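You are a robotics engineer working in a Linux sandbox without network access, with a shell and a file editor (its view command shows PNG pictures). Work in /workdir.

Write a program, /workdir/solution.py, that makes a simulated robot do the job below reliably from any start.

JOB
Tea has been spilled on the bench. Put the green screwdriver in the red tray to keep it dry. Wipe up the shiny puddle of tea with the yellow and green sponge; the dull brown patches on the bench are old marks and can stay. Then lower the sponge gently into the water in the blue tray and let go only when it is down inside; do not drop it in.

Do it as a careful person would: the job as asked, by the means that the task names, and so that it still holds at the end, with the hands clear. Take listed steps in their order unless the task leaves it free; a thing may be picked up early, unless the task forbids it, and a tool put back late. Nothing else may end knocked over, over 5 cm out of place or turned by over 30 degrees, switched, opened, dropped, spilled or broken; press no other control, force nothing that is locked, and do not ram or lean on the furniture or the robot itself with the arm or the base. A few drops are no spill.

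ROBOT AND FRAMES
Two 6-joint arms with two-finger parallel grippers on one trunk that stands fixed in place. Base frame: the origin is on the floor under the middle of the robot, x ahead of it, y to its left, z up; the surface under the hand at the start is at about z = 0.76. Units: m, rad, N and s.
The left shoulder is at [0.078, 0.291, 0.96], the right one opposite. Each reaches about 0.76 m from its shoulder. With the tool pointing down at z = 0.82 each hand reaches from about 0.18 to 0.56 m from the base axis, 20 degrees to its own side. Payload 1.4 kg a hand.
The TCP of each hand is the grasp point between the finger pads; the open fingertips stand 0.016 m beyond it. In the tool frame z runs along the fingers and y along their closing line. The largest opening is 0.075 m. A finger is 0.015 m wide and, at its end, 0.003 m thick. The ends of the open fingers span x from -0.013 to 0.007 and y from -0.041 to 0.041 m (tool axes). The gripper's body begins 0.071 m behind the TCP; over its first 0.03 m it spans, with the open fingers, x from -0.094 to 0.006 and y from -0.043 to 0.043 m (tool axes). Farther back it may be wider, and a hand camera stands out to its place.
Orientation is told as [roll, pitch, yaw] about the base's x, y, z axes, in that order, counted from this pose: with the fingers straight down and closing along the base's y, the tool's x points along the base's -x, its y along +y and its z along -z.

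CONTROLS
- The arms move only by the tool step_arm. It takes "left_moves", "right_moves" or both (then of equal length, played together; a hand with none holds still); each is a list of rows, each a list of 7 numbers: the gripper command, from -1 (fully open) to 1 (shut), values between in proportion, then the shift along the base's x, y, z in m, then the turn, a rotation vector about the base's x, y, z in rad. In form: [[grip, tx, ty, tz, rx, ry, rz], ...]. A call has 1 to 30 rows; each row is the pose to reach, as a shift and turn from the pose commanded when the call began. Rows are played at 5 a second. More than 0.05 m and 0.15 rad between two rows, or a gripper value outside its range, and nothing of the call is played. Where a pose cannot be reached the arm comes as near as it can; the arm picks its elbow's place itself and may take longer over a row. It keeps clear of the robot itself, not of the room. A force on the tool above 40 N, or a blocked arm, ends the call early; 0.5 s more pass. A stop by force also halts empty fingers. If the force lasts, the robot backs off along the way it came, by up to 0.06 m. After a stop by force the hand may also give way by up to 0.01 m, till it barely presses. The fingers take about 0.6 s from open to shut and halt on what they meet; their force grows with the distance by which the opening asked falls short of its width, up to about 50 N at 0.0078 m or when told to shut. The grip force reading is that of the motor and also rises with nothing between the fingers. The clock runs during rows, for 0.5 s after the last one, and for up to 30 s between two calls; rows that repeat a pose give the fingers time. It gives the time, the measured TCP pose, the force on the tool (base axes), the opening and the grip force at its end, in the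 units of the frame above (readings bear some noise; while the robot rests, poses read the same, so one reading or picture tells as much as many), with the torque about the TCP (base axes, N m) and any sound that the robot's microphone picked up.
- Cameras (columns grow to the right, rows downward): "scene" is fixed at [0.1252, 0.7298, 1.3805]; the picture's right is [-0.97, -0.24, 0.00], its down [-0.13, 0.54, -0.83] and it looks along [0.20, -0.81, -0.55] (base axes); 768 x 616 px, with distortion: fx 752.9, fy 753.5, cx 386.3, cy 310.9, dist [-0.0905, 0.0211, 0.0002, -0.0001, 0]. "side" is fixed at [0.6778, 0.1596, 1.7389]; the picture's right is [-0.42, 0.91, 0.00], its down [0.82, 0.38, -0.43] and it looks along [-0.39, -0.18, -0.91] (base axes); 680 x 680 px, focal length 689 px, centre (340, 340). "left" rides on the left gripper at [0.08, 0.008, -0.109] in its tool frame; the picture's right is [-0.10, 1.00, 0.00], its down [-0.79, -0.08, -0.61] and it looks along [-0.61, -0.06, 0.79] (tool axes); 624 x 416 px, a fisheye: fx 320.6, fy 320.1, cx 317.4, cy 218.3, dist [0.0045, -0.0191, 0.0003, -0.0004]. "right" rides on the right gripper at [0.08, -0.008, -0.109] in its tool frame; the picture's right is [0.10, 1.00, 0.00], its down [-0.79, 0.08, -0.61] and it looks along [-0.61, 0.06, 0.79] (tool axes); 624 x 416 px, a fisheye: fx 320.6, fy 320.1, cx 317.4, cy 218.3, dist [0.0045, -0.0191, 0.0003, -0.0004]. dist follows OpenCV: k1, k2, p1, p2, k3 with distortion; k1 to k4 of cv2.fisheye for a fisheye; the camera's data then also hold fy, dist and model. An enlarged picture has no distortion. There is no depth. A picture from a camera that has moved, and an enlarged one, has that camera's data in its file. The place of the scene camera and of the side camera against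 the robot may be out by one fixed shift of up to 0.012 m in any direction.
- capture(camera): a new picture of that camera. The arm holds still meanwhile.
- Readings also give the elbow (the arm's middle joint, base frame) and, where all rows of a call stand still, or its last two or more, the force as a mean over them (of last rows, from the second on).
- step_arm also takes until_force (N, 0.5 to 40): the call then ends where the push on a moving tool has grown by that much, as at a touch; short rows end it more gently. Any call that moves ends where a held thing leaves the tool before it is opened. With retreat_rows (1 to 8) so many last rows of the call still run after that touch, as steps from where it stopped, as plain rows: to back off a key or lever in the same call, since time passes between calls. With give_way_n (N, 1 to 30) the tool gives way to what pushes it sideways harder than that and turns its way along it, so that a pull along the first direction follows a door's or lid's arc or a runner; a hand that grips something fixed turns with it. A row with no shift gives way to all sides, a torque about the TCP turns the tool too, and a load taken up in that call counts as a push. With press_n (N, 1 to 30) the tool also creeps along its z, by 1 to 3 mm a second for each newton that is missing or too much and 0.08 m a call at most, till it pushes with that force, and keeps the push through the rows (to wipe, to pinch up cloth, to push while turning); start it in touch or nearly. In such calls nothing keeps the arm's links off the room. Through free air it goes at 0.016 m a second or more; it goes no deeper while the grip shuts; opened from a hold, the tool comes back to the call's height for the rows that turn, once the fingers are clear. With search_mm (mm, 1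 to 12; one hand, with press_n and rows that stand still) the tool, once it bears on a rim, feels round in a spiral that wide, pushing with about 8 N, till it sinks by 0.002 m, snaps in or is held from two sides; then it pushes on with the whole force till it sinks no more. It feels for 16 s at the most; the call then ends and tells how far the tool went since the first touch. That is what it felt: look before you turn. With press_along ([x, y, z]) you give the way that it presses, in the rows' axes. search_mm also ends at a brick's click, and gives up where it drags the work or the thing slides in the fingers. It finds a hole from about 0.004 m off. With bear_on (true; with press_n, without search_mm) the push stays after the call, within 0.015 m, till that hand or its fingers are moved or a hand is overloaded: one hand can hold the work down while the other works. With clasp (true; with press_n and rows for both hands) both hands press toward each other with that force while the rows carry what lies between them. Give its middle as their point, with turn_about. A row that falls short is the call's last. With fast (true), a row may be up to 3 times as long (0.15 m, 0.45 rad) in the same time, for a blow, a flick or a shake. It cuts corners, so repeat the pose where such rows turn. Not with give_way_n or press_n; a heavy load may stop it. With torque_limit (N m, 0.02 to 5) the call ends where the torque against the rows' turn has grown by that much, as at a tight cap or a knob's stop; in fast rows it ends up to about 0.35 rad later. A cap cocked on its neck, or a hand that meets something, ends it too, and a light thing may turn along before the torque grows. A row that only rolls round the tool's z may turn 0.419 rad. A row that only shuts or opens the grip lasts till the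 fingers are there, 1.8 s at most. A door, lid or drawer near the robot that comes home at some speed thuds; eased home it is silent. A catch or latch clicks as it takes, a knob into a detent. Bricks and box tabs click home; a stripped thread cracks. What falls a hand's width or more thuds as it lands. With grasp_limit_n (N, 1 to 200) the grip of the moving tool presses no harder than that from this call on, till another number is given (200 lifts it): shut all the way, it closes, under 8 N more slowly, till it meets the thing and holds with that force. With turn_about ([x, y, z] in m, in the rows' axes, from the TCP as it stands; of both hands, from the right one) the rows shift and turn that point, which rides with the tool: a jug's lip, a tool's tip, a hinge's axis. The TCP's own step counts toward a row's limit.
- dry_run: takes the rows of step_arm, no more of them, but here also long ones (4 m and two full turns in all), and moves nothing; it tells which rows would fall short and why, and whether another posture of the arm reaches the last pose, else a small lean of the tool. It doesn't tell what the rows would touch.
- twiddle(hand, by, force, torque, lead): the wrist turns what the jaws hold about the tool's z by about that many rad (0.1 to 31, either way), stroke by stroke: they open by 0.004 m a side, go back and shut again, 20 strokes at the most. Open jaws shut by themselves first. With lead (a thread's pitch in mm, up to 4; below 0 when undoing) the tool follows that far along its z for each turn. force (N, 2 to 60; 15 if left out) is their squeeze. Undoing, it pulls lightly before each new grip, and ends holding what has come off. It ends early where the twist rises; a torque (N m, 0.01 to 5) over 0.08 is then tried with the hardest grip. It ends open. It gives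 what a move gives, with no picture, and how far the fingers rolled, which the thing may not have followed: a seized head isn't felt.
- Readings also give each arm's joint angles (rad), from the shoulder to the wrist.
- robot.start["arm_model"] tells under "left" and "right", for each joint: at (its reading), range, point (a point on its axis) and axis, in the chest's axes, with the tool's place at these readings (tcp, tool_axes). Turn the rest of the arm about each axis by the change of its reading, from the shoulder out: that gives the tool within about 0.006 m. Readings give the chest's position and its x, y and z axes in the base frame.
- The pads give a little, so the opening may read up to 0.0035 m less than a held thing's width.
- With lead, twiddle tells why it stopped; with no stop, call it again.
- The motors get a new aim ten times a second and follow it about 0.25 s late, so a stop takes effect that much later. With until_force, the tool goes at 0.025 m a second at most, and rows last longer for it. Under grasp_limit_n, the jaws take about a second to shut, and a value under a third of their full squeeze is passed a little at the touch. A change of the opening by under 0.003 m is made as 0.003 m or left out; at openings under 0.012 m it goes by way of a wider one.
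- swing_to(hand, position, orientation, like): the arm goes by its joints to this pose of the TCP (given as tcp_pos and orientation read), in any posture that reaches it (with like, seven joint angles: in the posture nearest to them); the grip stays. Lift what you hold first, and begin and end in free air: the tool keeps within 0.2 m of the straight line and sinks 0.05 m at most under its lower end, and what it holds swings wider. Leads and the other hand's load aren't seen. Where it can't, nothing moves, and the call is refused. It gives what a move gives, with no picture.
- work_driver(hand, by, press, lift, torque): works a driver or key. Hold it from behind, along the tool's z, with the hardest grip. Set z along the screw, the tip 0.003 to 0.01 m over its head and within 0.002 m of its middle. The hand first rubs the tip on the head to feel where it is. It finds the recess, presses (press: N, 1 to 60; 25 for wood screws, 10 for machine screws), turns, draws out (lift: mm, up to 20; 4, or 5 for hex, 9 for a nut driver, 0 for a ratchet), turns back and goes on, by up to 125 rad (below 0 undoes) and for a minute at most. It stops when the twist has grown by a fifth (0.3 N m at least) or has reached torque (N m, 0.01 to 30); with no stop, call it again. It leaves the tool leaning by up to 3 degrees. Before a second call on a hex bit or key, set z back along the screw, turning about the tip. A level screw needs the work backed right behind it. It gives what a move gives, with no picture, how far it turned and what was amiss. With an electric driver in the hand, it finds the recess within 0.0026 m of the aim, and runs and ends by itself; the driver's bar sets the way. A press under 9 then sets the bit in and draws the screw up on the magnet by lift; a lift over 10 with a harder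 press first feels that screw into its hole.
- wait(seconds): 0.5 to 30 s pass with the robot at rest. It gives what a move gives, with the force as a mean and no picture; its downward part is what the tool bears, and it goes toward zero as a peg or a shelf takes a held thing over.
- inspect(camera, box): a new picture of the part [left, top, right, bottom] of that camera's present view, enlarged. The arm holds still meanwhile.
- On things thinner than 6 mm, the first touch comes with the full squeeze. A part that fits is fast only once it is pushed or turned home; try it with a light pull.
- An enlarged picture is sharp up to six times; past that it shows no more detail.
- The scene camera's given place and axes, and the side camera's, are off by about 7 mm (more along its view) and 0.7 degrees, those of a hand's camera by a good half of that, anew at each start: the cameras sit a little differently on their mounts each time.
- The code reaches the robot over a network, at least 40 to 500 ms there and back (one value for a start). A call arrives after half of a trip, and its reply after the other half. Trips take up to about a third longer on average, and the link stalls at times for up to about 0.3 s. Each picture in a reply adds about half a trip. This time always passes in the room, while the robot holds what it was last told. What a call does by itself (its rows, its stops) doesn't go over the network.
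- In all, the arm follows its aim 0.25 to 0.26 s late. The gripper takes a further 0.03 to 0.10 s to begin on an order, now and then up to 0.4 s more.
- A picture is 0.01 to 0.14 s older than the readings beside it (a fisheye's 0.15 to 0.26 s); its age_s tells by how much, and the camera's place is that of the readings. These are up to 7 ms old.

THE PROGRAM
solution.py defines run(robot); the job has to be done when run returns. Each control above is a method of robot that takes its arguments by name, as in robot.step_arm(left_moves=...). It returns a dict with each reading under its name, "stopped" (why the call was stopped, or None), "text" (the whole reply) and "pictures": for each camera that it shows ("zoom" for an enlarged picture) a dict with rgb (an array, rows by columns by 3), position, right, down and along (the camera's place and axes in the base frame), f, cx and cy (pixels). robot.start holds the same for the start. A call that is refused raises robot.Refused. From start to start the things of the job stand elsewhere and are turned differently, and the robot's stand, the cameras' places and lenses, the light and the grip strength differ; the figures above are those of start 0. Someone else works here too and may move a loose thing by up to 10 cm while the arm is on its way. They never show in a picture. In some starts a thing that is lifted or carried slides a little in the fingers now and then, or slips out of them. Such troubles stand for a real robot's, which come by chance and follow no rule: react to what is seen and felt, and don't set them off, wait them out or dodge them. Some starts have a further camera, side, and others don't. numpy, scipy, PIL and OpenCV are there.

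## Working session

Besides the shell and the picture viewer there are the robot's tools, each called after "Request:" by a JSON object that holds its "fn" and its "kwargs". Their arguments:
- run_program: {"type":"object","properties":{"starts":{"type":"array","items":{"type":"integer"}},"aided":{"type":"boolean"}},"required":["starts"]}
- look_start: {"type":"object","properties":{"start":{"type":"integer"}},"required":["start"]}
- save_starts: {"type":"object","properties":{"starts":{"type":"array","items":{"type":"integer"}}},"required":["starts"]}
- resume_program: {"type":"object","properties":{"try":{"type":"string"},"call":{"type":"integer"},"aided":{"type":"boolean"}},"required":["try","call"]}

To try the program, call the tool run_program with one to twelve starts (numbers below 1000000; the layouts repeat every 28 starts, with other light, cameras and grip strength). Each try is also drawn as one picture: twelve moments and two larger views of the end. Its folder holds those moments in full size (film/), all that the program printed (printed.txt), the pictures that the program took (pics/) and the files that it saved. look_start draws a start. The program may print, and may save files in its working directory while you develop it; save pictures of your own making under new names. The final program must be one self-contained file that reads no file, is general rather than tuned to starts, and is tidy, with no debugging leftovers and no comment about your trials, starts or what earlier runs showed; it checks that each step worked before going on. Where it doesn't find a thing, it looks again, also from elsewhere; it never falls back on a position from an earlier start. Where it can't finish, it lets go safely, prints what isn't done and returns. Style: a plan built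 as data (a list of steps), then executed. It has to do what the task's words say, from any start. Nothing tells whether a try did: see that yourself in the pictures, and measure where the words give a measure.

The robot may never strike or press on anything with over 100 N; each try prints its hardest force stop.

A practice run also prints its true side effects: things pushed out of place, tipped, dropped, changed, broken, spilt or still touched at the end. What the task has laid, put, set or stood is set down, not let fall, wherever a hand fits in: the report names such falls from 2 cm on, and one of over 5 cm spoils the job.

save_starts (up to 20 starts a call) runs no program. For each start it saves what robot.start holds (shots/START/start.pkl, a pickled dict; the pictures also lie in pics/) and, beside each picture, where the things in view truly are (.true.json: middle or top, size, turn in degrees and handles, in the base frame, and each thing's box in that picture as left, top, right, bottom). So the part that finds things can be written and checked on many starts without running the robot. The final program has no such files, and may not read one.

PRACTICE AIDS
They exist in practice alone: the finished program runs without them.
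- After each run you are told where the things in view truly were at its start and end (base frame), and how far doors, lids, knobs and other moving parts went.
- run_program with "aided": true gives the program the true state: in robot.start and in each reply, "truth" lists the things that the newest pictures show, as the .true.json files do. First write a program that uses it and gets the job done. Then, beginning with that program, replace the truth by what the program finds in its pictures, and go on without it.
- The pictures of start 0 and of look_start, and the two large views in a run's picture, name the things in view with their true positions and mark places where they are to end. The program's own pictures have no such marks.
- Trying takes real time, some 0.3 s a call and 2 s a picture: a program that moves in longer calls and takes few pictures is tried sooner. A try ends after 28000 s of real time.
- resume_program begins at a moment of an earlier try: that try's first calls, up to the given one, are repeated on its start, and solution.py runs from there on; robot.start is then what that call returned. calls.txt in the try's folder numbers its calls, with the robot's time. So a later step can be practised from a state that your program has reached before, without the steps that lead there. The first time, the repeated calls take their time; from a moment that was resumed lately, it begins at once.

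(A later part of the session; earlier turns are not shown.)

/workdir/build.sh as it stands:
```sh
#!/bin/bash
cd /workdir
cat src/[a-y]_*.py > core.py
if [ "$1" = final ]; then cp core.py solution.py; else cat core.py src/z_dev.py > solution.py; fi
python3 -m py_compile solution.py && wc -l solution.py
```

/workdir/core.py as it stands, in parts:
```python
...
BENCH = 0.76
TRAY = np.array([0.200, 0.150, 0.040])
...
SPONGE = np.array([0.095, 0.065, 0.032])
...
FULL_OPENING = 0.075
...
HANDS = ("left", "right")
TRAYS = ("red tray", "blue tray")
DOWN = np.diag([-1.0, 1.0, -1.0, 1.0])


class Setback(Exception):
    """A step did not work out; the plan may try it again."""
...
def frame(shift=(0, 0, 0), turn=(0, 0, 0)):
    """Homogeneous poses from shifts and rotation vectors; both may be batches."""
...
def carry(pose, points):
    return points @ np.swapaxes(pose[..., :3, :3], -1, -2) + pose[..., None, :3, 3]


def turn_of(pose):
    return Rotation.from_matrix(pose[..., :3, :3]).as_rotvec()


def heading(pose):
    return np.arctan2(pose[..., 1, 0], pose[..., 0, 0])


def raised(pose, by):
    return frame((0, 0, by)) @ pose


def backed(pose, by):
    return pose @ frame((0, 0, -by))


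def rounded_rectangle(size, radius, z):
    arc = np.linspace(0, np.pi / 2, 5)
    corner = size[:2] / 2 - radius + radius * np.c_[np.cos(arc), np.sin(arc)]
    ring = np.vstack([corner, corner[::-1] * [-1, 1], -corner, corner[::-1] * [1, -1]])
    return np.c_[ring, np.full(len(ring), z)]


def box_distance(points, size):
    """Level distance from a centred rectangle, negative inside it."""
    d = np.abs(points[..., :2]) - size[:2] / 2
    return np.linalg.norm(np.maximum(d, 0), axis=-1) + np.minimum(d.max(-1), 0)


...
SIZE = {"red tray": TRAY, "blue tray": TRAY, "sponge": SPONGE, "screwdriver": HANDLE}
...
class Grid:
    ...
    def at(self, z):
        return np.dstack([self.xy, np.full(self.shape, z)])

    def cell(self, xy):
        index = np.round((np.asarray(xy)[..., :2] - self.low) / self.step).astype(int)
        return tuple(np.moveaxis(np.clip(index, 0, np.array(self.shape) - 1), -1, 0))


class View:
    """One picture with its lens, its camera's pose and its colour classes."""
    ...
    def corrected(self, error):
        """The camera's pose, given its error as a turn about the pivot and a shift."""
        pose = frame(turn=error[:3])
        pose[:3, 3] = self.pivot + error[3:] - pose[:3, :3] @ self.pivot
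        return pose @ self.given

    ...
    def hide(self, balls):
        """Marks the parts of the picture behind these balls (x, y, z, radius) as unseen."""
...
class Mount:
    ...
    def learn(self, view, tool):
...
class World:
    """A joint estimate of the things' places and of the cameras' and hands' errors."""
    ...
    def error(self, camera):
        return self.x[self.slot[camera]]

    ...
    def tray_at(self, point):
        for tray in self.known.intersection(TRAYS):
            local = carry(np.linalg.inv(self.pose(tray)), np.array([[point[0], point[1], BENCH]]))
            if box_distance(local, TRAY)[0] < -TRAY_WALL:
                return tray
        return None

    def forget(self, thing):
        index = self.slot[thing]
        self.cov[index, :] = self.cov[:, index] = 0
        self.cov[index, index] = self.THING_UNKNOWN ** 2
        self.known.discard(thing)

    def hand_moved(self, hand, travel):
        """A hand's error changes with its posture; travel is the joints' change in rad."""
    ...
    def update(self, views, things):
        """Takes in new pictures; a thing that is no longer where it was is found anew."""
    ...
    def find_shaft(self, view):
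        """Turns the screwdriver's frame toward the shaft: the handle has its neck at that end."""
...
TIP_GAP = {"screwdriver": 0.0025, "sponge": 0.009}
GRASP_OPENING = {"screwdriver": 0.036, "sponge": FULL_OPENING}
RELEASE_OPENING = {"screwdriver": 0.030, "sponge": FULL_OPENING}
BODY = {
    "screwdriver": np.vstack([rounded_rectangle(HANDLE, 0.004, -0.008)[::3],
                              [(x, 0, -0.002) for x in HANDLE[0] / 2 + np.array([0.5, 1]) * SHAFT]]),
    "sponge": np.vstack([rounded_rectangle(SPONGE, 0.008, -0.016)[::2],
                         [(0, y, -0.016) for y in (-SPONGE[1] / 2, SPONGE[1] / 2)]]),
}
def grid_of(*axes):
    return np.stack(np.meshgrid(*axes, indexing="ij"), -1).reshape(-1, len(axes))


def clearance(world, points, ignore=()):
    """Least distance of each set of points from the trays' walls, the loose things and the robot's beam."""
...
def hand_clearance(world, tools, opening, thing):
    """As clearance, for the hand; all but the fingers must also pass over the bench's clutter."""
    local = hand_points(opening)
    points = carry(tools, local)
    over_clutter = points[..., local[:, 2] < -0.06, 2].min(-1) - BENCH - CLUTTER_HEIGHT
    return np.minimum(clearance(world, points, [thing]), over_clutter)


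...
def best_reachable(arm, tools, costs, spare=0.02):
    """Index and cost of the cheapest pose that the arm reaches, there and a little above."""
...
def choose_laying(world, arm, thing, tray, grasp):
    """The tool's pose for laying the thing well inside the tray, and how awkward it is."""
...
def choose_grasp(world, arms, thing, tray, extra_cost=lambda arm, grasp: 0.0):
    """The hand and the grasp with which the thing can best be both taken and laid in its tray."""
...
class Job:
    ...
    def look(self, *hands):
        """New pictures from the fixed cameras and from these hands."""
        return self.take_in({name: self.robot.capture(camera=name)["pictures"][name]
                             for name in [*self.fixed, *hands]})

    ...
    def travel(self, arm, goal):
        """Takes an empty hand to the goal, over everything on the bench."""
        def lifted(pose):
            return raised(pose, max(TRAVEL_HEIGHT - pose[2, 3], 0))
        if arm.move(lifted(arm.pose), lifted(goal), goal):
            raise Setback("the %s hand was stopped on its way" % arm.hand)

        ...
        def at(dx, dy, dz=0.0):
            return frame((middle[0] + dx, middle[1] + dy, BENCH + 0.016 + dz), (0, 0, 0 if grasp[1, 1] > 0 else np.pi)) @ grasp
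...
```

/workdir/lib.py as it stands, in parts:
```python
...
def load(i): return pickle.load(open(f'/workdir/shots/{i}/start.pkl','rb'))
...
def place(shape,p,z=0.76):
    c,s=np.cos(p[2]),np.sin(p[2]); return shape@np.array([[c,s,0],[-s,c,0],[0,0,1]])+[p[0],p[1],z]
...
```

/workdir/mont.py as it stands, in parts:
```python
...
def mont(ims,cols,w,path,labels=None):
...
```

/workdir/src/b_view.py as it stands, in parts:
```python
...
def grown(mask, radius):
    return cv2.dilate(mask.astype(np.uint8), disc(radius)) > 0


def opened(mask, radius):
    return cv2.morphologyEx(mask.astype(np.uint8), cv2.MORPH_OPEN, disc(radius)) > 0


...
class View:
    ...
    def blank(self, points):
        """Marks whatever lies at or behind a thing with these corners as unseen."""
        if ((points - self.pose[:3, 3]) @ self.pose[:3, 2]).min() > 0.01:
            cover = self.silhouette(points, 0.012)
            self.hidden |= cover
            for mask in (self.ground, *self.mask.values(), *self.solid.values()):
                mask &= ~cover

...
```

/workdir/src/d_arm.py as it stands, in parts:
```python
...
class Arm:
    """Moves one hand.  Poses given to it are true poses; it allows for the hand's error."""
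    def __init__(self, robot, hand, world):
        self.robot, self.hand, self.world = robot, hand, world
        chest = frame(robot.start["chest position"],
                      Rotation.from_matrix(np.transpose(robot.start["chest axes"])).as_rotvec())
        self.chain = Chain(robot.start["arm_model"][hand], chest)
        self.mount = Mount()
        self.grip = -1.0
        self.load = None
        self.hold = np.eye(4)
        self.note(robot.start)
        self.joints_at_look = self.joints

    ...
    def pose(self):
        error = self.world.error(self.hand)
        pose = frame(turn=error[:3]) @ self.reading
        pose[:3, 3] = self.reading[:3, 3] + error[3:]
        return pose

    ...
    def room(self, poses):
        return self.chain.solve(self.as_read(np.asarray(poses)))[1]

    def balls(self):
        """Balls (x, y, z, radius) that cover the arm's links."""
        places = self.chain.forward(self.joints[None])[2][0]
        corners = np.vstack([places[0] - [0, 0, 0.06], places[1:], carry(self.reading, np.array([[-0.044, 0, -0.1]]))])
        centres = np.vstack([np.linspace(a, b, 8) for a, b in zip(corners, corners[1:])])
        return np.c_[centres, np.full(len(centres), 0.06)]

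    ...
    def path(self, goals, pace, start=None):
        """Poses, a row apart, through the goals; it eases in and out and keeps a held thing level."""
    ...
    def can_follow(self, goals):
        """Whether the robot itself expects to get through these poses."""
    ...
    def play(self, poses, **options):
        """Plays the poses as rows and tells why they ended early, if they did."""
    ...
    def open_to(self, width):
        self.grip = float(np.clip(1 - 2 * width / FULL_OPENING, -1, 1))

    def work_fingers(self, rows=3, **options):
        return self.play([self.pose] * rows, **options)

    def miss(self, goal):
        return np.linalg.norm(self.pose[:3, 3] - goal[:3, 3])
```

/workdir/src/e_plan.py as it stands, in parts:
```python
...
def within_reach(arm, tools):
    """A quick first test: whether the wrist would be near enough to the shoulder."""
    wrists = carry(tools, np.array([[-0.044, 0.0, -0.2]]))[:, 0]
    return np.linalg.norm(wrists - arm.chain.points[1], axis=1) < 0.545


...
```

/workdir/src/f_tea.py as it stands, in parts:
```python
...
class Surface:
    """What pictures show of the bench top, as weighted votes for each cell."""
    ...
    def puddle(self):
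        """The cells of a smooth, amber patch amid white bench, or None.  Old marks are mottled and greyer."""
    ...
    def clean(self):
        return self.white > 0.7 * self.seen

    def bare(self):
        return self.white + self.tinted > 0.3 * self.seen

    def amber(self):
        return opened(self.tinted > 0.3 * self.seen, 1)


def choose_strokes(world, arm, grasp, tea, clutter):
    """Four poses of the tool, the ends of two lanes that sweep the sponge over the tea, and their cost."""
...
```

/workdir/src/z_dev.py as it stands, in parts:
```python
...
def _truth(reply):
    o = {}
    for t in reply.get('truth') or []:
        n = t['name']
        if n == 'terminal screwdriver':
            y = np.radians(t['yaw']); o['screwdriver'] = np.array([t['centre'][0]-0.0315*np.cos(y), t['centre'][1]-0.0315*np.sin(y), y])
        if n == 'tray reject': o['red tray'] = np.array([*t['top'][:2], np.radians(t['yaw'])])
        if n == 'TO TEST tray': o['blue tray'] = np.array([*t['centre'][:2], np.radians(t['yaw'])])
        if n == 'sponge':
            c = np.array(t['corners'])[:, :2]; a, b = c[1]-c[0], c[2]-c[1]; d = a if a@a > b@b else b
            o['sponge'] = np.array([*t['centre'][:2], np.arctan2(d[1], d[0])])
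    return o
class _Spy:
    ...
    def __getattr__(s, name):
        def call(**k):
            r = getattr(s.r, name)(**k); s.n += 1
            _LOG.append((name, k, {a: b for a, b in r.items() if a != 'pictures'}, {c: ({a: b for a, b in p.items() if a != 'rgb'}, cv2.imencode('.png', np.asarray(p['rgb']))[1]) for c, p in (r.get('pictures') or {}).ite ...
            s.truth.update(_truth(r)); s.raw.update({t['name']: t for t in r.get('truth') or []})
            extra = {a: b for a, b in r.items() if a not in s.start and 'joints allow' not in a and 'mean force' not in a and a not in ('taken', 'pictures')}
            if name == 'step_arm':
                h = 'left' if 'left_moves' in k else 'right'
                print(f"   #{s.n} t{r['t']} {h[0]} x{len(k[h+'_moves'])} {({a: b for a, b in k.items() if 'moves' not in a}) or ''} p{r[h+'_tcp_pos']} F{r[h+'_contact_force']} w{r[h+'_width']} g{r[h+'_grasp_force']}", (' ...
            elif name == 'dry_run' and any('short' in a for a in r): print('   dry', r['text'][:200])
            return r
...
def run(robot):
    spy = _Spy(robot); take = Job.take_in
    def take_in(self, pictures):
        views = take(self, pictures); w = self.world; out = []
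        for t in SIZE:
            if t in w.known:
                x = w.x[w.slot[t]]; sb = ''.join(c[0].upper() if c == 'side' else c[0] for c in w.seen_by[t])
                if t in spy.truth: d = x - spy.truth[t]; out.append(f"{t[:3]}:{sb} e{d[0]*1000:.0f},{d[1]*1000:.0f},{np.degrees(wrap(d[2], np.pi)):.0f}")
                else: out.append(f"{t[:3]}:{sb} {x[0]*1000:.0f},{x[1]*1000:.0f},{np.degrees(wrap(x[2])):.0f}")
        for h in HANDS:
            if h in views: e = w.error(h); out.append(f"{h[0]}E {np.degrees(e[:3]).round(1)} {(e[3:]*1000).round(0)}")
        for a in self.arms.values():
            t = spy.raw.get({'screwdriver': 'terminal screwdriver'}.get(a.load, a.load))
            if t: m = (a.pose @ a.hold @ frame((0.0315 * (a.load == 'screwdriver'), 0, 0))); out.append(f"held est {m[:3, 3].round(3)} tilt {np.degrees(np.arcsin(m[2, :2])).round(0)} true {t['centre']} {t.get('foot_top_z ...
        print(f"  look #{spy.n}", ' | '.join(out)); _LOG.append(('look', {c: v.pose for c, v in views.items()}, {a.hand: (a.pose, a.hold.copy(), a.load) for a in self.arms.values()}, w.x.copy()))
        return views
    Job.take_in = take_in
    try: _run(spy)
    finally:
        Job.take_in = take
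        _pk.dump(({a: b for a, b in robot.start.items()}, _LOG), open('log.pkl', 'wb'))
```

```bash
cd /workdir && cat > src/g_job.py <<'EOF'


# ------------------------------------------------------------------ the job

PARKED = {"left": frame((0.29, 0.35, 0.97), (0, 0, -0.5)) @ DOWN,
          "right": frame((0.29, -0.33, 0.97), (0, 0, 0.6)) @ DOWN}
LOOKOUTS = [(hand, frame((x, side * y, 0.98), (0, 0, side * yaw)) @ DOWN)
            for x, y, yaw in ((0.36, 0.08, -0.3), (0.50, 0.20, 0.0), (0.30, 0.22, 0.0), (0.42, 0.42, 0.3))
            for hand, side in (("left", 1), ("right", -1))]
GRIP_FORCE = {"screwdriver": 35, "sponge": 8}
HELD_WIDTH = {"screwdriver": (0.009, 0.024), "sponge": (0.015, 0.07)}
TRAVEL_HEIGHT = BENCH + 0.11
CARRY_GAP = 0.062
DOWNWARD = [0, 0, -1]


def apart(pose, other, shift, turn):
    """Whether two poses differ by more than this shift or this turn."""
    return (np.linalg.norm(pose[:3, 3] - other[:3, 3]) > shift
            or np.linalg.norm(turn_of(pose @ np.linalg.inv(other))) > turn)


class Job:
    """The robot's skills.  Each checks its own outcome and raises Setback if that is not as meant."""

    def __init__(self, robot):
        self.robot = robot
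        self.world = World()
        self.arms = {hand: Arm(robot, hand, self.world) for hand in HANDS}
        self.fixed = [name for name in ("scene", "side") if name in robot.start["pictures"]]
        self.puddle = self.tea = self.watched = None
        self.clutter = np.ones(Surface.GRID.shape, bool)
        self.views = {}
        self.take_in(robot.start["pictures"])

    # -- looking

    def take_in(self, pictures):
        self.views = {name: View(name, picture) for name, picture in pictures.items() if name in self.world.slot}
        for name, view in self.views.items():
            arm = self.arms.get(name)
            if arm:
                if arm.grip == -1 and arm.width > FULL_OPENING - 0.001:
                    arm.mount.learn(view, arm.reading)
                view.given[:3, 3] += arm.reading[:3, :3] @ arm.mount.shift
                view.pivot = arm.reading[:3, 3]
                self.world.hand_moved(name, np.linalg.norm(arm.joints - arm.joints_at_look))
                arm.joints_at_look = arm.joints
            else:
                view.hide(np.vstack([arm.balls() for arm in self.arms.values()]))
            view.pose = view.corrected(self.world.error(name))
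            for holder in self.arms.values():
                if holder.load:
                    view.blank(carry(holder.pose @ holder.hold, grid_of(*np.outer(SIZE[holder.load], [-0.5, 0.5]))))
        held = [arm.load for arm in self.arms.values()]
        self.world.update(list(self.views.values()), [thing for thing in SIZE if thing not in held])

    def look(self, *hands):
        """New pictures from the fixed cameras and from these hands."""
        self.take_in({name: self.robot.capture(camera=name)["pictures"][name] for name in [*self.fixed, *hands]})

    def search(self, found, what):
        """Looks from one place after another, with the free hands, until found() is true."""
        if found():
            return
        self.look(*HANDS)
        for hand, lookout in LOOKOUTS:
            if found():
                return
            arm = self.arms[hand]
            self.park(self.other(arm))
            if arm.load is None and arm.can_follow([lookout]):
                self.travel(arm, lookout)
                self.look(hand)
        if not found():
            raise Setback("cannot see the " + what)

    def find(self, *things):
        for thing in things:
            self.search(lambda: thing in self.world.known, thing)

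    # -- moving

    def other(self, arm):
        return self.arms[HANDS[1 - HANDS.index(arm.hand)]]

    def check(self, arm, stop):
        """Raises if the hand has lost its load or its move was stopped."""
        if arm.load and not (HELD_WIDTH[arm.load][0] < arm.width < HELD_WIDTH[arm.load][1] and arm.squeeze > 1):
            thing, arm.load = arm.load, None
            raise Setback("the %s is not in the fingers" % thing)
        if stop:
            raise Setback("the %s hand was stopped (%s)" % (arm.hand, stop))

    def move(self, arm, *goals, **options):
        self.check(arm, arm.move(*goals, **options))

    def travel(self, arm, goal):
        """Takes an empty hand to the goal, over everything on the bench."""
        def lifted(pose):
            return raised(pose, max(TRAVEL_HEIGHT - pose[2, 3], 0))
        self.move(arm, lifted(arm.pose), lifted(goal), goal)

    def park(self, arm):
        if arm.load is None and arm.miss(PARKED[arm.hand]) > 0.03:
            arm.open_to(FULL_OPENING)
            self.travel(arm, PARKED[arm.hand])

    def lift(self, arm):
        """Raises the load until it clears the trays' rims."""
        bottom = carry(arm.pose @ arm.hold, BODY[arm.load])[:, 2].min()
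        if bottom < BENCH + CARRY_GAP - 0.01:
            self.move(arm, raised(arm.pose, BENCH + CARRY_GAP - bottom), pace=0.015)

    def bring_over(self, arm, goal):
        self.lift(arm)
        self.move(arm, raised(goal, CARRY_GAP), pace=0.025)

    def touch_down(self, arm, goal):
        """Lets the load creep down until it bears on something, which must be at the goal's height."""
        for _ in range(3):
            before = arm.pose[2, 3]
            rows = int(np.clip((before - goal[2, 3]) / 0.003 + 5, 5, 22))
            self.check(arm, arm.play([arm.pose] * rows, press_n=2, press_along=DOWNWARD))
            if arm.pose[2, 3] < goal[2, 3] - 0.004 or arm.pose[2, 3] > before - 0.002:
                break
        print("touch", ((arm.pose - goal)[:3, 3] * 1000).round())
        if arm.pose[2, 3] > goal[2, 3] + 0.014:
            raise Setback("the %s met something on the way down" % arm.load)

    def let_go(self, arm, opening):
        arm.open_to(opening)
        arm.load = None
        arm.work_fingers(4)
        self.move(arm, backed(arm.pose, 0.03), raised(backed(arm.pose, 0.04), 0.06), pace=0.015)

    def set_aside(self, arm):
        """Sets the load down on a free part of the bench, near where it was taken from."""
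        thing, shifts = arm.load, grid_of(np.arange(-0.3, 0.31, 0.02), np.arange(-0.3, 0.31, 0.02), [0])
        places = frame(shifts) @ arm.taken_from
        tools, body = places @ np.linalg.inv(arm.hold), carry(places, BODY[thing])
        free = np.minimum(clearance(self.world, body), hand_clearance(self.world, tools, FULL_OPENING, thing)) > 0.01
        free &= within_reach(arm, tools) & ~grown(self.clutter | self.tea, 6)[Surface.GRID.cell(body)].any(1)
        free &= [self.world.tray_at(place[:2, 3]) is None for place in places]
        index, _ = best_reachable(arm, tools, np.where(free, 20 * np.linalg.norm(shifts, axis=1), np.inf))
        goal = arm.taken_from @ np.linalg.inv(arm.hold) if index is None else tools[index]
        self.bring_over(arm, goal)
        self.touch_down(arm, goal)
        self.let_go(arm, RELEASE_OPENING[thing])

    def recover(self):
        """After a setback: lifts the hands clear and takes a fresh look."""
        for arm in self.arms.values():
            if arm.load:
                self.lift(arm)
            elif arm.pose[2, 3] < TRAVEL_HEIGHT - 0.03:
                self.let_go(arm, arm.width + 0.012)
            self.park(arm)
        self.look(*HANDS)

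    # -- taking things

    def take(self, thing):
        """The arm that holds the thing, which is picked up first if need be."""
        for arm in self.arms.values():
            if arm.load == thing:
                return arm
        arm, grasp = self.approach(thing)
        self.straddle(arm, thing, grasp)
        arm.taken_from = self.world.pose(thing)
        arm.hold = np.linalg.inv(grasp)
        arm.hold[[0, 2], 3] = (np.linalg.inv(arm.pose) @ arm.taken_from)[[0, 2], 3]
        arm.open_to(0)
        stop = arm.work_fingers(8, grasp_limit_n=GRIP_FORCE[thing])
        arm.load = thing
        self.world.forget(thing)
        self.check(arm, stop)
        self.lift(arm)
        self.look(arm.hand)
        return arm

    def approach(self, thing):
        """Brings the best suited hand over the thing, until a look from there confirms the choice."""
        def wiping(arm, grasp):
            wet = thing == "sponge" and self.tea.any()
            return choose_strokes(self.world, arm, grasp, self.tea, self.clutter)[1] / 4 if wet else 0.0

        arm = grasp = None
        for _ in range(5):
            self.find(thing, HOME[thing])
            if arm and not apart(arm.pose, backed(self.world.pose(thing) @ grasp, 0.09), 0.025, 0.25):
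                return arm, grasp
            arm, grasp = choose_grasp(self.world, self.arms.values(), thing, HOME[thing], wiping)
            if arm is None:
                raise Setback("neither hand can take the %s to the %s" % (thing, HOME[thing]))
            self.park(self.other(arm))
            arm.open_to(FULL_OPENING)
            self.travel(arm, backed(self.world.pose(thing) @ grasp, 0.09))
            self.look(arm.hand)
            if thing == "screwdriver" and arm.hand in self.world.seen_by[thing]:
                print("shaft", self.world.find_shaft(self.views[arm.hand]))
        raise Setback("the %s does not stay where it is seen" % thing)

    def straddle(self, arm, thing, grasp):
        """Lines the open fingers up just over the thing, then lowers them around it."""
        planned = self.world.pose(thing)

        def offset(standoff):
            self.look(arm.hand)
            if thing not in self.world.known or apart(self.world.pose(thing), planned, 0.025, 0.3):
                raise Setback("the %s has moved" % thing)
            off = np.abs((np.linalg.inv(arm.pose) @ backed(self.world.pose(thing) @ grasp, standoff))[:3, 3])
            print("off", (off * 1000).round(1))
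            return off

        standoff = SIZE[thing][2] - TIP_GAP[thing] + 0.014
        for _ in range(4):
            self.move(arm, backed(self.world.pose(thing) @ grasp, standoff), pace=0.02)
            if (offset(standoff) < [0.006, 0.0025, 0.01]).all():
                break
        if GRASP_OPENING[thing] < FULL_OPENING:
            arm.open_to(GRASP_OPENING[thing])
            arm.work_fingers()
        for _ in range(3):
            arm.move(self.world.pose(thing) @ grasp, pace=0.008, until_force=18)
            if (offset(0) < [0.008, 0.007, 0.005]).all() and (arm.pose - self.world.pose(thing) @ grasp)[2, 3] < 0.0025:
                return
        raise Setback("the fingers do not get around the %s" % thing)

    # -- the steps of the plan

    def survey(self):
        surface = Surface()

        def puddle_found():
            surface.add(self.views.values())
            self.puddle = surface.puddle()
            return self.puddle is not None

        for arm in self.arms.values():
            self.park(arm)
        self.look(*HANDS)
        self.search(puddle_found, "puddle")
        self.tea = self.puddle
        self.watched = grown(self.puddle, 2) | (grown(self.puddle, 20) & ~grown(~surface.clean() & ~grown(self.puddle, 3), 4))
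        self.clutter = opened(~surface.bare(), 1)
        self.find(*SIZE)
        for thing in HOME:
            local = carry(np.linalg.inv(self.world.pose(thing)), Surface.GRID.at(BENCH))
            self.clutter &= box_distance(local, SIZE[thing]) > 0.012

    def put_away(self, thing):
        arm, tray, world = self.take(thing), HOME[thing], self.world
        planned = None
        for _ in range(6):
            self.find(tray)
            if planned is None or apart(world.pose(tray), planned, 0.012, 0.1):
                planned = world.pose(tray)
                tool, _ = choose_laying(world, arm, thing, tray, np.linalg.inv(arm.hold))
                if tool is None:
                    self.set_aside(arm)
                    raise Setback("the %s is out of reach with this grasp" % tray)
                in_tray = np.linalg.inv(planned) @ tool
            goal = world.pose(tray) @ in_tray
            if not apart(arm.pose, raised(goal, CARRY_GAP), 0.009, 0.08):
                break
            self.bring_over(arm, goal)
            self.look(arm.hand)
        self.touch_down(arm, goal)
        self.look(arm.hand)
        body = carry(np.linalg.inv(world.pose(tray)) @ arm.pose @ arm.hold, BODY[thing])
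        if tray not in world.known or box_distance(body, TRAY).max() > 0:
            raise Setback("the %s is not inside the %s" % (thing, tray))
        self.let_go(arm, RELEASE_OPENING[thing])
        self.look(arm.hand)
        self.park(arm)
        self.look(*HANDS)
        self.confirm(thing)

    def confirm(self, thing):
        self.find(thing, HOME[thing])
        if self.world.tray_at(self.world.pose(thing)[:2, 3]) != HOME[thing]:
            raise Setback("the %s does not lie in the %s" % (thing, HOME[thing]))

    def wipe_up(self, thing):
        arm = self.take(thing)
        for _ in range(4):
            tools = self.plan_strokes(arm)
            self.touch_down(arm, tools[0])
            tools = raised(tools, arm.pose[2, 3] - tools[0, 2, 3])
            self.move(arm, *tools[[1, 2, 3, 0, 1, 2, 3]], pace=0.009, press_n=4, press_along=DOWNWARD)
            self.lift(arm)
            left = self.tea_left(arm, frame(tools[:, :3, 3].mean(0) - tools[0, :3, 3]) @ tools[0])
            print("tea left cm2", left.sum() * 0.04)
            self.tea = grown(left, 4)
            if not left.any():
                return
        raise Setback("some tea stays on the bench")

    def plan_strokes(self, arm):
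        """Plans the strokes and brings the sponge over their start; plans anew if a tray has moved meanwhile."""
        for _ in range(3):
            trays = [self.world.pose(tray) for tray in TRAYS]
            tools, _ = choose_strokes(self.world, arm, np.linalg.inv(arm.hold), self.tea, self.clutter)
            if tools is None:
                self.set_aside(arm)
                raise Setback("the tea is out of reach with this grasp")
            print("strokes", (tools @ arm.hold)[:, :2, 3].round(3).tolist(), np.degrees(heading(tools[0] @ arm.hold)).round(), _)
            self.bring_over(arm, tools[0])
            self.look(arm.hand)
            if not any(apart(self.world.pose(tray), before, 0.008, 0.1) for tray, before in zip(TRAYS, trays)):
                self.bring_over(arm, tools[0])
                return tools
        raise Setback("the trays do not stay where they are seen")

    def tea_left(self, arm, tool):
        """Holds the sponge to one side of the wiped place, then to another, until all of it has been seen."""
        angles = np.arange(12) * np.pi / 6
        shifts = 0.14 * np.c_[np.cos(angles), np.sin(angles), np.zeros(12)]
        asides = frame(shifts) @ tool
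        over_red = box_distance(carry(np.linalg.inv(self.world.pose("red tray")) @ asides @ arm.hold, BODY["sponge"]), TRAY)
        costs = (over_red.min(1) < 0) - np.abs(shifts @ tool[:3, 1]) / 0.14 - 0.1 * np.sign(shifts[:, 1] * PARKED[arm.hand][1, 3])
        held_up = raised(asides, CARRY_GAP)
        usable = (arm.room(held_up) > 0.05) & (hand_clearance(self.world, held_up, SPONGE[1], "sponge") > 0.02)
        surface = Surface()
        for index in [i for i in np.argsort(costs) if usable[i]][:5]:
            if arm.can_follow([held_up[index]]):
                self.bring_over(arm, asides[index])
                self.look(*HANDS)
                surface.add(self.views.values())
                print("seen", (surface.seen[grown(self.puddle, 2)] > 0.3).mean())
                if (surface.seen[grown(self.puddle, 2)] > 0.3).mean() > 0.99:
                    return surface.amber() & self.watched
        raise Setback("cannot see the wiped place")

    def withdraw(self):
        for arm in self.arms.values():
            self.park(arm)
        for thing in HOME:
            self.confirm(thing)

    def give_up(self):
        """Sets down whatever is still held and draws the hands clear."""
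        for arm in self.arms.values():
            if arm.load:
                attempt(self, self.put_away, [arm.load], 1)
            if arm.load:
                attempt(self, self.set_aside, [arm], 2)
        attempt(self, self.recover, [], 2)


# ------------------------------------------------------------------ the plan

PLAN = [
    ("find the things and the puddle", Job.survey, []),
    ("put the screwdriver in the red tray", Job.put_away, ["screwdriver"]),
    ("wipe up the tea with the sponge", Job.wipe_up, ["sponge"]),
    ("lower the sponge into the water in the blue tray", Job.put_away, ["sponge"]),
    ("draw the hands clear and check the trays", Job.withdraw, []),
]


def attempt(job, action, arguments, tries):
    """Whether the action worked, in so many tries."""
    for number in range(tries):
        try:
            if number:
                job.recover()
            action(*arguments)
            return True
        except (Setback, job.robot.Refused) as setback:
            print("Setback:", setback)
    return False


def run(robot):
    job = Job(robot)
    for number, (words, action, arguments) in enumerate(PLAN):
        if not attempt(job, action, [job, *arguments], 6):
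            job.give_up()
            print("Not done:", "; ".join(step[0] for step in PLAN[number:]))
            return
        print("Done:", words)
EOF
python3 - <<'EOF'
p='/workdir/src/a_geometry.py'; s=open(p).read()
s=s.replace('''TRAYS = ("red tray", "blue tray")
''','''TRAYS = ("red tray", "blue tray")
HOME = {"screwdriver": "red tray", "sponge": "blue tray"}
''')
open(p,'w').write(s)
p='/workdir/src/d_arm.py'; s=open(p).read()
s=s.replace('''        self.hold = np.eye(4)
''','''        self.hold = self.taken_from = None
''')
open(p,'w').write(s)
p='/workdir/src/z_dev.py'; s=open(p).read()
s=s.replace("views = take(self, pictures); w = self.world","take(self, pictures); views = self.views; w = self.world")
s=s.replace("(a.pose, a.hold.copy(), a.load)","(a.pose, None if a.hold is None else a.hold.copy(), a.load)")
s=s.replace("('STOP ' + r['stopped']) if r['stopped'] else '', extra or '')","('STOP ' + r['stopped'][:110]) if r['stopped'] else '', {a: str(b)[:160] for a, b in extra.items() if a != 'stopped'} or '')")
s=s.replace("        return views\n","")
s=s.replace("""open('log.pkl', 'wb'))""","""open('log.pkl', 'wb'))
        for _ in range(14): print('.')""")
open(p,'w').write(s)
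EOF
./build.sh && cat > tmp/t_plan2.py <<'EOF'
import sys,time; sys.path.insert(0,'/workdir')
import lib
from core import *
from mont import mont
np.set_printoptions(precision=2,suppress=True,linewidth=170)
class R:
    Refused=KeyError
    def dry_run(s,**k): return {}
from multiprocessing import Pool
def one(i):
    s=lib.load(i); r=R(); r.start=s
    job=Job(r); w=job.world
    job.park=lambda a:None; job.look=lambda *a:None; job.travel=lambda *a:None
    try: job.survey()
    except Setback as e: return f'{i} {e}',np.zeros((340,450,3),np.uint8)
    w.forget('screwdriver')
    t=time.time()
    arm,g=choose_grasp(w,job.arms.values(),'sponge','blue tray',lambda a,g:choose_strokes(w,a,g,job.tea,job.clutter)[1]/4); t=time.time()-t
    if arm is None: return f'{i} NONE',np.zeros((340,450,3),np.uint8)
    w.forget('sponge')
    t2=time.time(); tools,c=choose_strokes(w,arm,g,job.tea,job.clutter); t2=time.time()-t2
    sp=tools@np.linalg.inv(g)
    im=np.full((*Surface.GRID.shape,3),255,np.uint8); im[job.clutter]=90; im[job.watched]=(200,230,255); im[job.tea]=(200,150,0)
    def poly(P,col): cv2.polylines(im,[np.array(Surface.GRID.cell(P))[::-1].T.astype(np.int32)],True,col,1)
    for p in sp: poly(carry(p,rounded_rectangle(SPONGE,0.005,0)),(0,160,0))
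    poly(carry(w.pose('red tray'),rounded_rectangle(TRAY,0.005,0)),(255,0,0)); poly(carry(w.pose('blue tray'),rounded_rectangle(TRAY,0.005,0)),(0,0,255))
    tool,cl=choose_laying(w,arm,'sponge','blue tray',g); poly(carry(tool@np.linalg.inv(g),rounded_rectangle(SPONGE,0.005,0)),(0,160,0))
    return f'{i:2d} {arm.hand:5s} lean {np.degrees(np.arccos(-g[2,2])):3.0f} yaw {np.degrees(heading(sp[0])):4.0f} c {c:.1f} lay {cl:.1f} room {arm.room(tools).min():.2f} len {np.linalg.norm(sp[0,:2,3]-sp[1,:2,3]):.2f} w {np.linalg.norm(sp[2,:2,3]-sp[1,:2,3]):.3f} {t:.1f}s {t2:.1f}s',im
if __name__=='__main__':
    cv2.setNumThreads(0)
    res=Pool(4).map(one,range(28))
    print('\n'.join(r[0] for r in res)); mont([r[1][20:,60:] for r in res],6,260,'tmp/m1.png',list(range(28)))
EOF
nproc; OMP_NUM_THREADS=1 python3 tmp/t_plan2.py
```

```text
1332 solution.py
2
 0 left  lean   0 yaw   15 c 0.3 lay 0.3 room 0.53 len 0.12 w 0.005 1.6s 0.8s
 1 left  lean  25 yaw -165 c 0.3 lay 0.5 room 0.38 len 0.12 w 0.005 4.0s 0.9s
 2 left  lean  36 yaw  180 c 0.4 lay 2.6 room 1.03 len 0.12 w 0.005 3.0s 0.7s
 3 left  lean  25 yaw -165 c 0.3 lay 0.5 room 0.76 len 0.12 w 0.005 4.6s 0.7s
 4 left  lean  31 yaw  180 c 0.3 lay 0.6 room 0.79 len 0.12 w 0.010 4.1s 0.8s
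 5 left  lean   0 yaw -165 c 0.3 lay 0.7 room 0.58 len 0.12 w 0.005 1.7s 1.0s
 6 left  lean  18 yaw -165 c 0.3 lay 0.4 room 0.59 len 0.12 w 0.005 3.7s 0.8s
 7 left  lean  10 yaw   15 c 0.3 lay 0.3 room 0.71 len 0.12 w 0.005 2.4s 1.0s
 8 left  lean   0 yaw   30 c 0.3 lay 0.3 room 0.36 len 0.12 w 0.005 2.8s 0.9s
 9 left  lean  36 yaw   15 c 0.3 lay 1.0 room 0.88 len 0.12 w 0.010 3.8s 0.8s
10 left  lean  31 yaw   15 c 0.3 lay 0.7 room 0.80 len 0.12 w 0.005 3.5s 0.9s
11 left  lean  18 yaw -165 c 0.3 lay 0.4 room 0.70 len 0.12 w 0.005 2.7s 0.9s
12 left  lean   0 yaw -165 c 0.3 lay 0.3 room 0.55 len 0.12 w 0.005 1.6s 0.9s
13 left  lean  25 yaw -165 c 0.3 lay 0.5 room 0.56 len 0.12 w 0.005 3.8s 0.8s
14 left  lean  10 yaw    0 c 0.3 lay 0.3 room 0.34 len 0.12 w 0.010 3.8s 0.9s
15 left  lean   0 yaw   30 c 0.3 lay 0.4 room 0.39 len 0.12 w 0.005 2.6s 0.9s
16 left  lean   0 yaw -165 c 0.3 lay 0.3 room 0.60 len 0.12 w 0.005 1.6s 0.9s
17 left  lean   0 yaw -165 c 0.3 lay 0.3 room 0.36 len 0.12 w 0.005 1.5s 0.9s
18 left  lean  31 yaw   30 c 0.3 lay 0.7 room 0.60 len 0.12 w 0.005 4.2s 0.8s
19 left  lean   0 yaw    0 c 0.3 lay 0.3 room 0.26 len 0.12 w 0.010 2.6s 0.8s
20 left  lean  31 yaw -165 c 0.3 lay 0.7 room 0.54 len 0.12 w 0.005 4.1s 0.8s
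21 left  lean   0 yaw -165 c 0.3 lay 0.3 room 0.64 len 0.12 w 0.005 1.4s 0.8s
22 left  lean  18 yaw   15 c 0.3 lay 0.4 room 0.60 len 0.12 w 0.005 3.4s 0.9s
23 left  lean  25 yaw   15 c 0.3 lay 0.5 room 0.84 len 0.12 w 0.005 3.0s 0.5s
24 left  lean  10 yaw    0 c 0.3 lay 0.3 room 0.60 len 0.12 w 0.010 1.6s 0.4s
25 left  lean   0 yaw -165 c 0.3 lay 0.3 room 0.40 len 0.12 w 0.005 0.7s 0.4s
26 left  lean  25 yaw   15 c 0.3 lay 0.5 room 0.45 len 0.12 w 0.005 1.6s 0.4s
27 left  lean  10 yaw   15 c 0.3 lay 0.3 room 0.44 len 0.12 w 0.005 1.2s 0.4s
```

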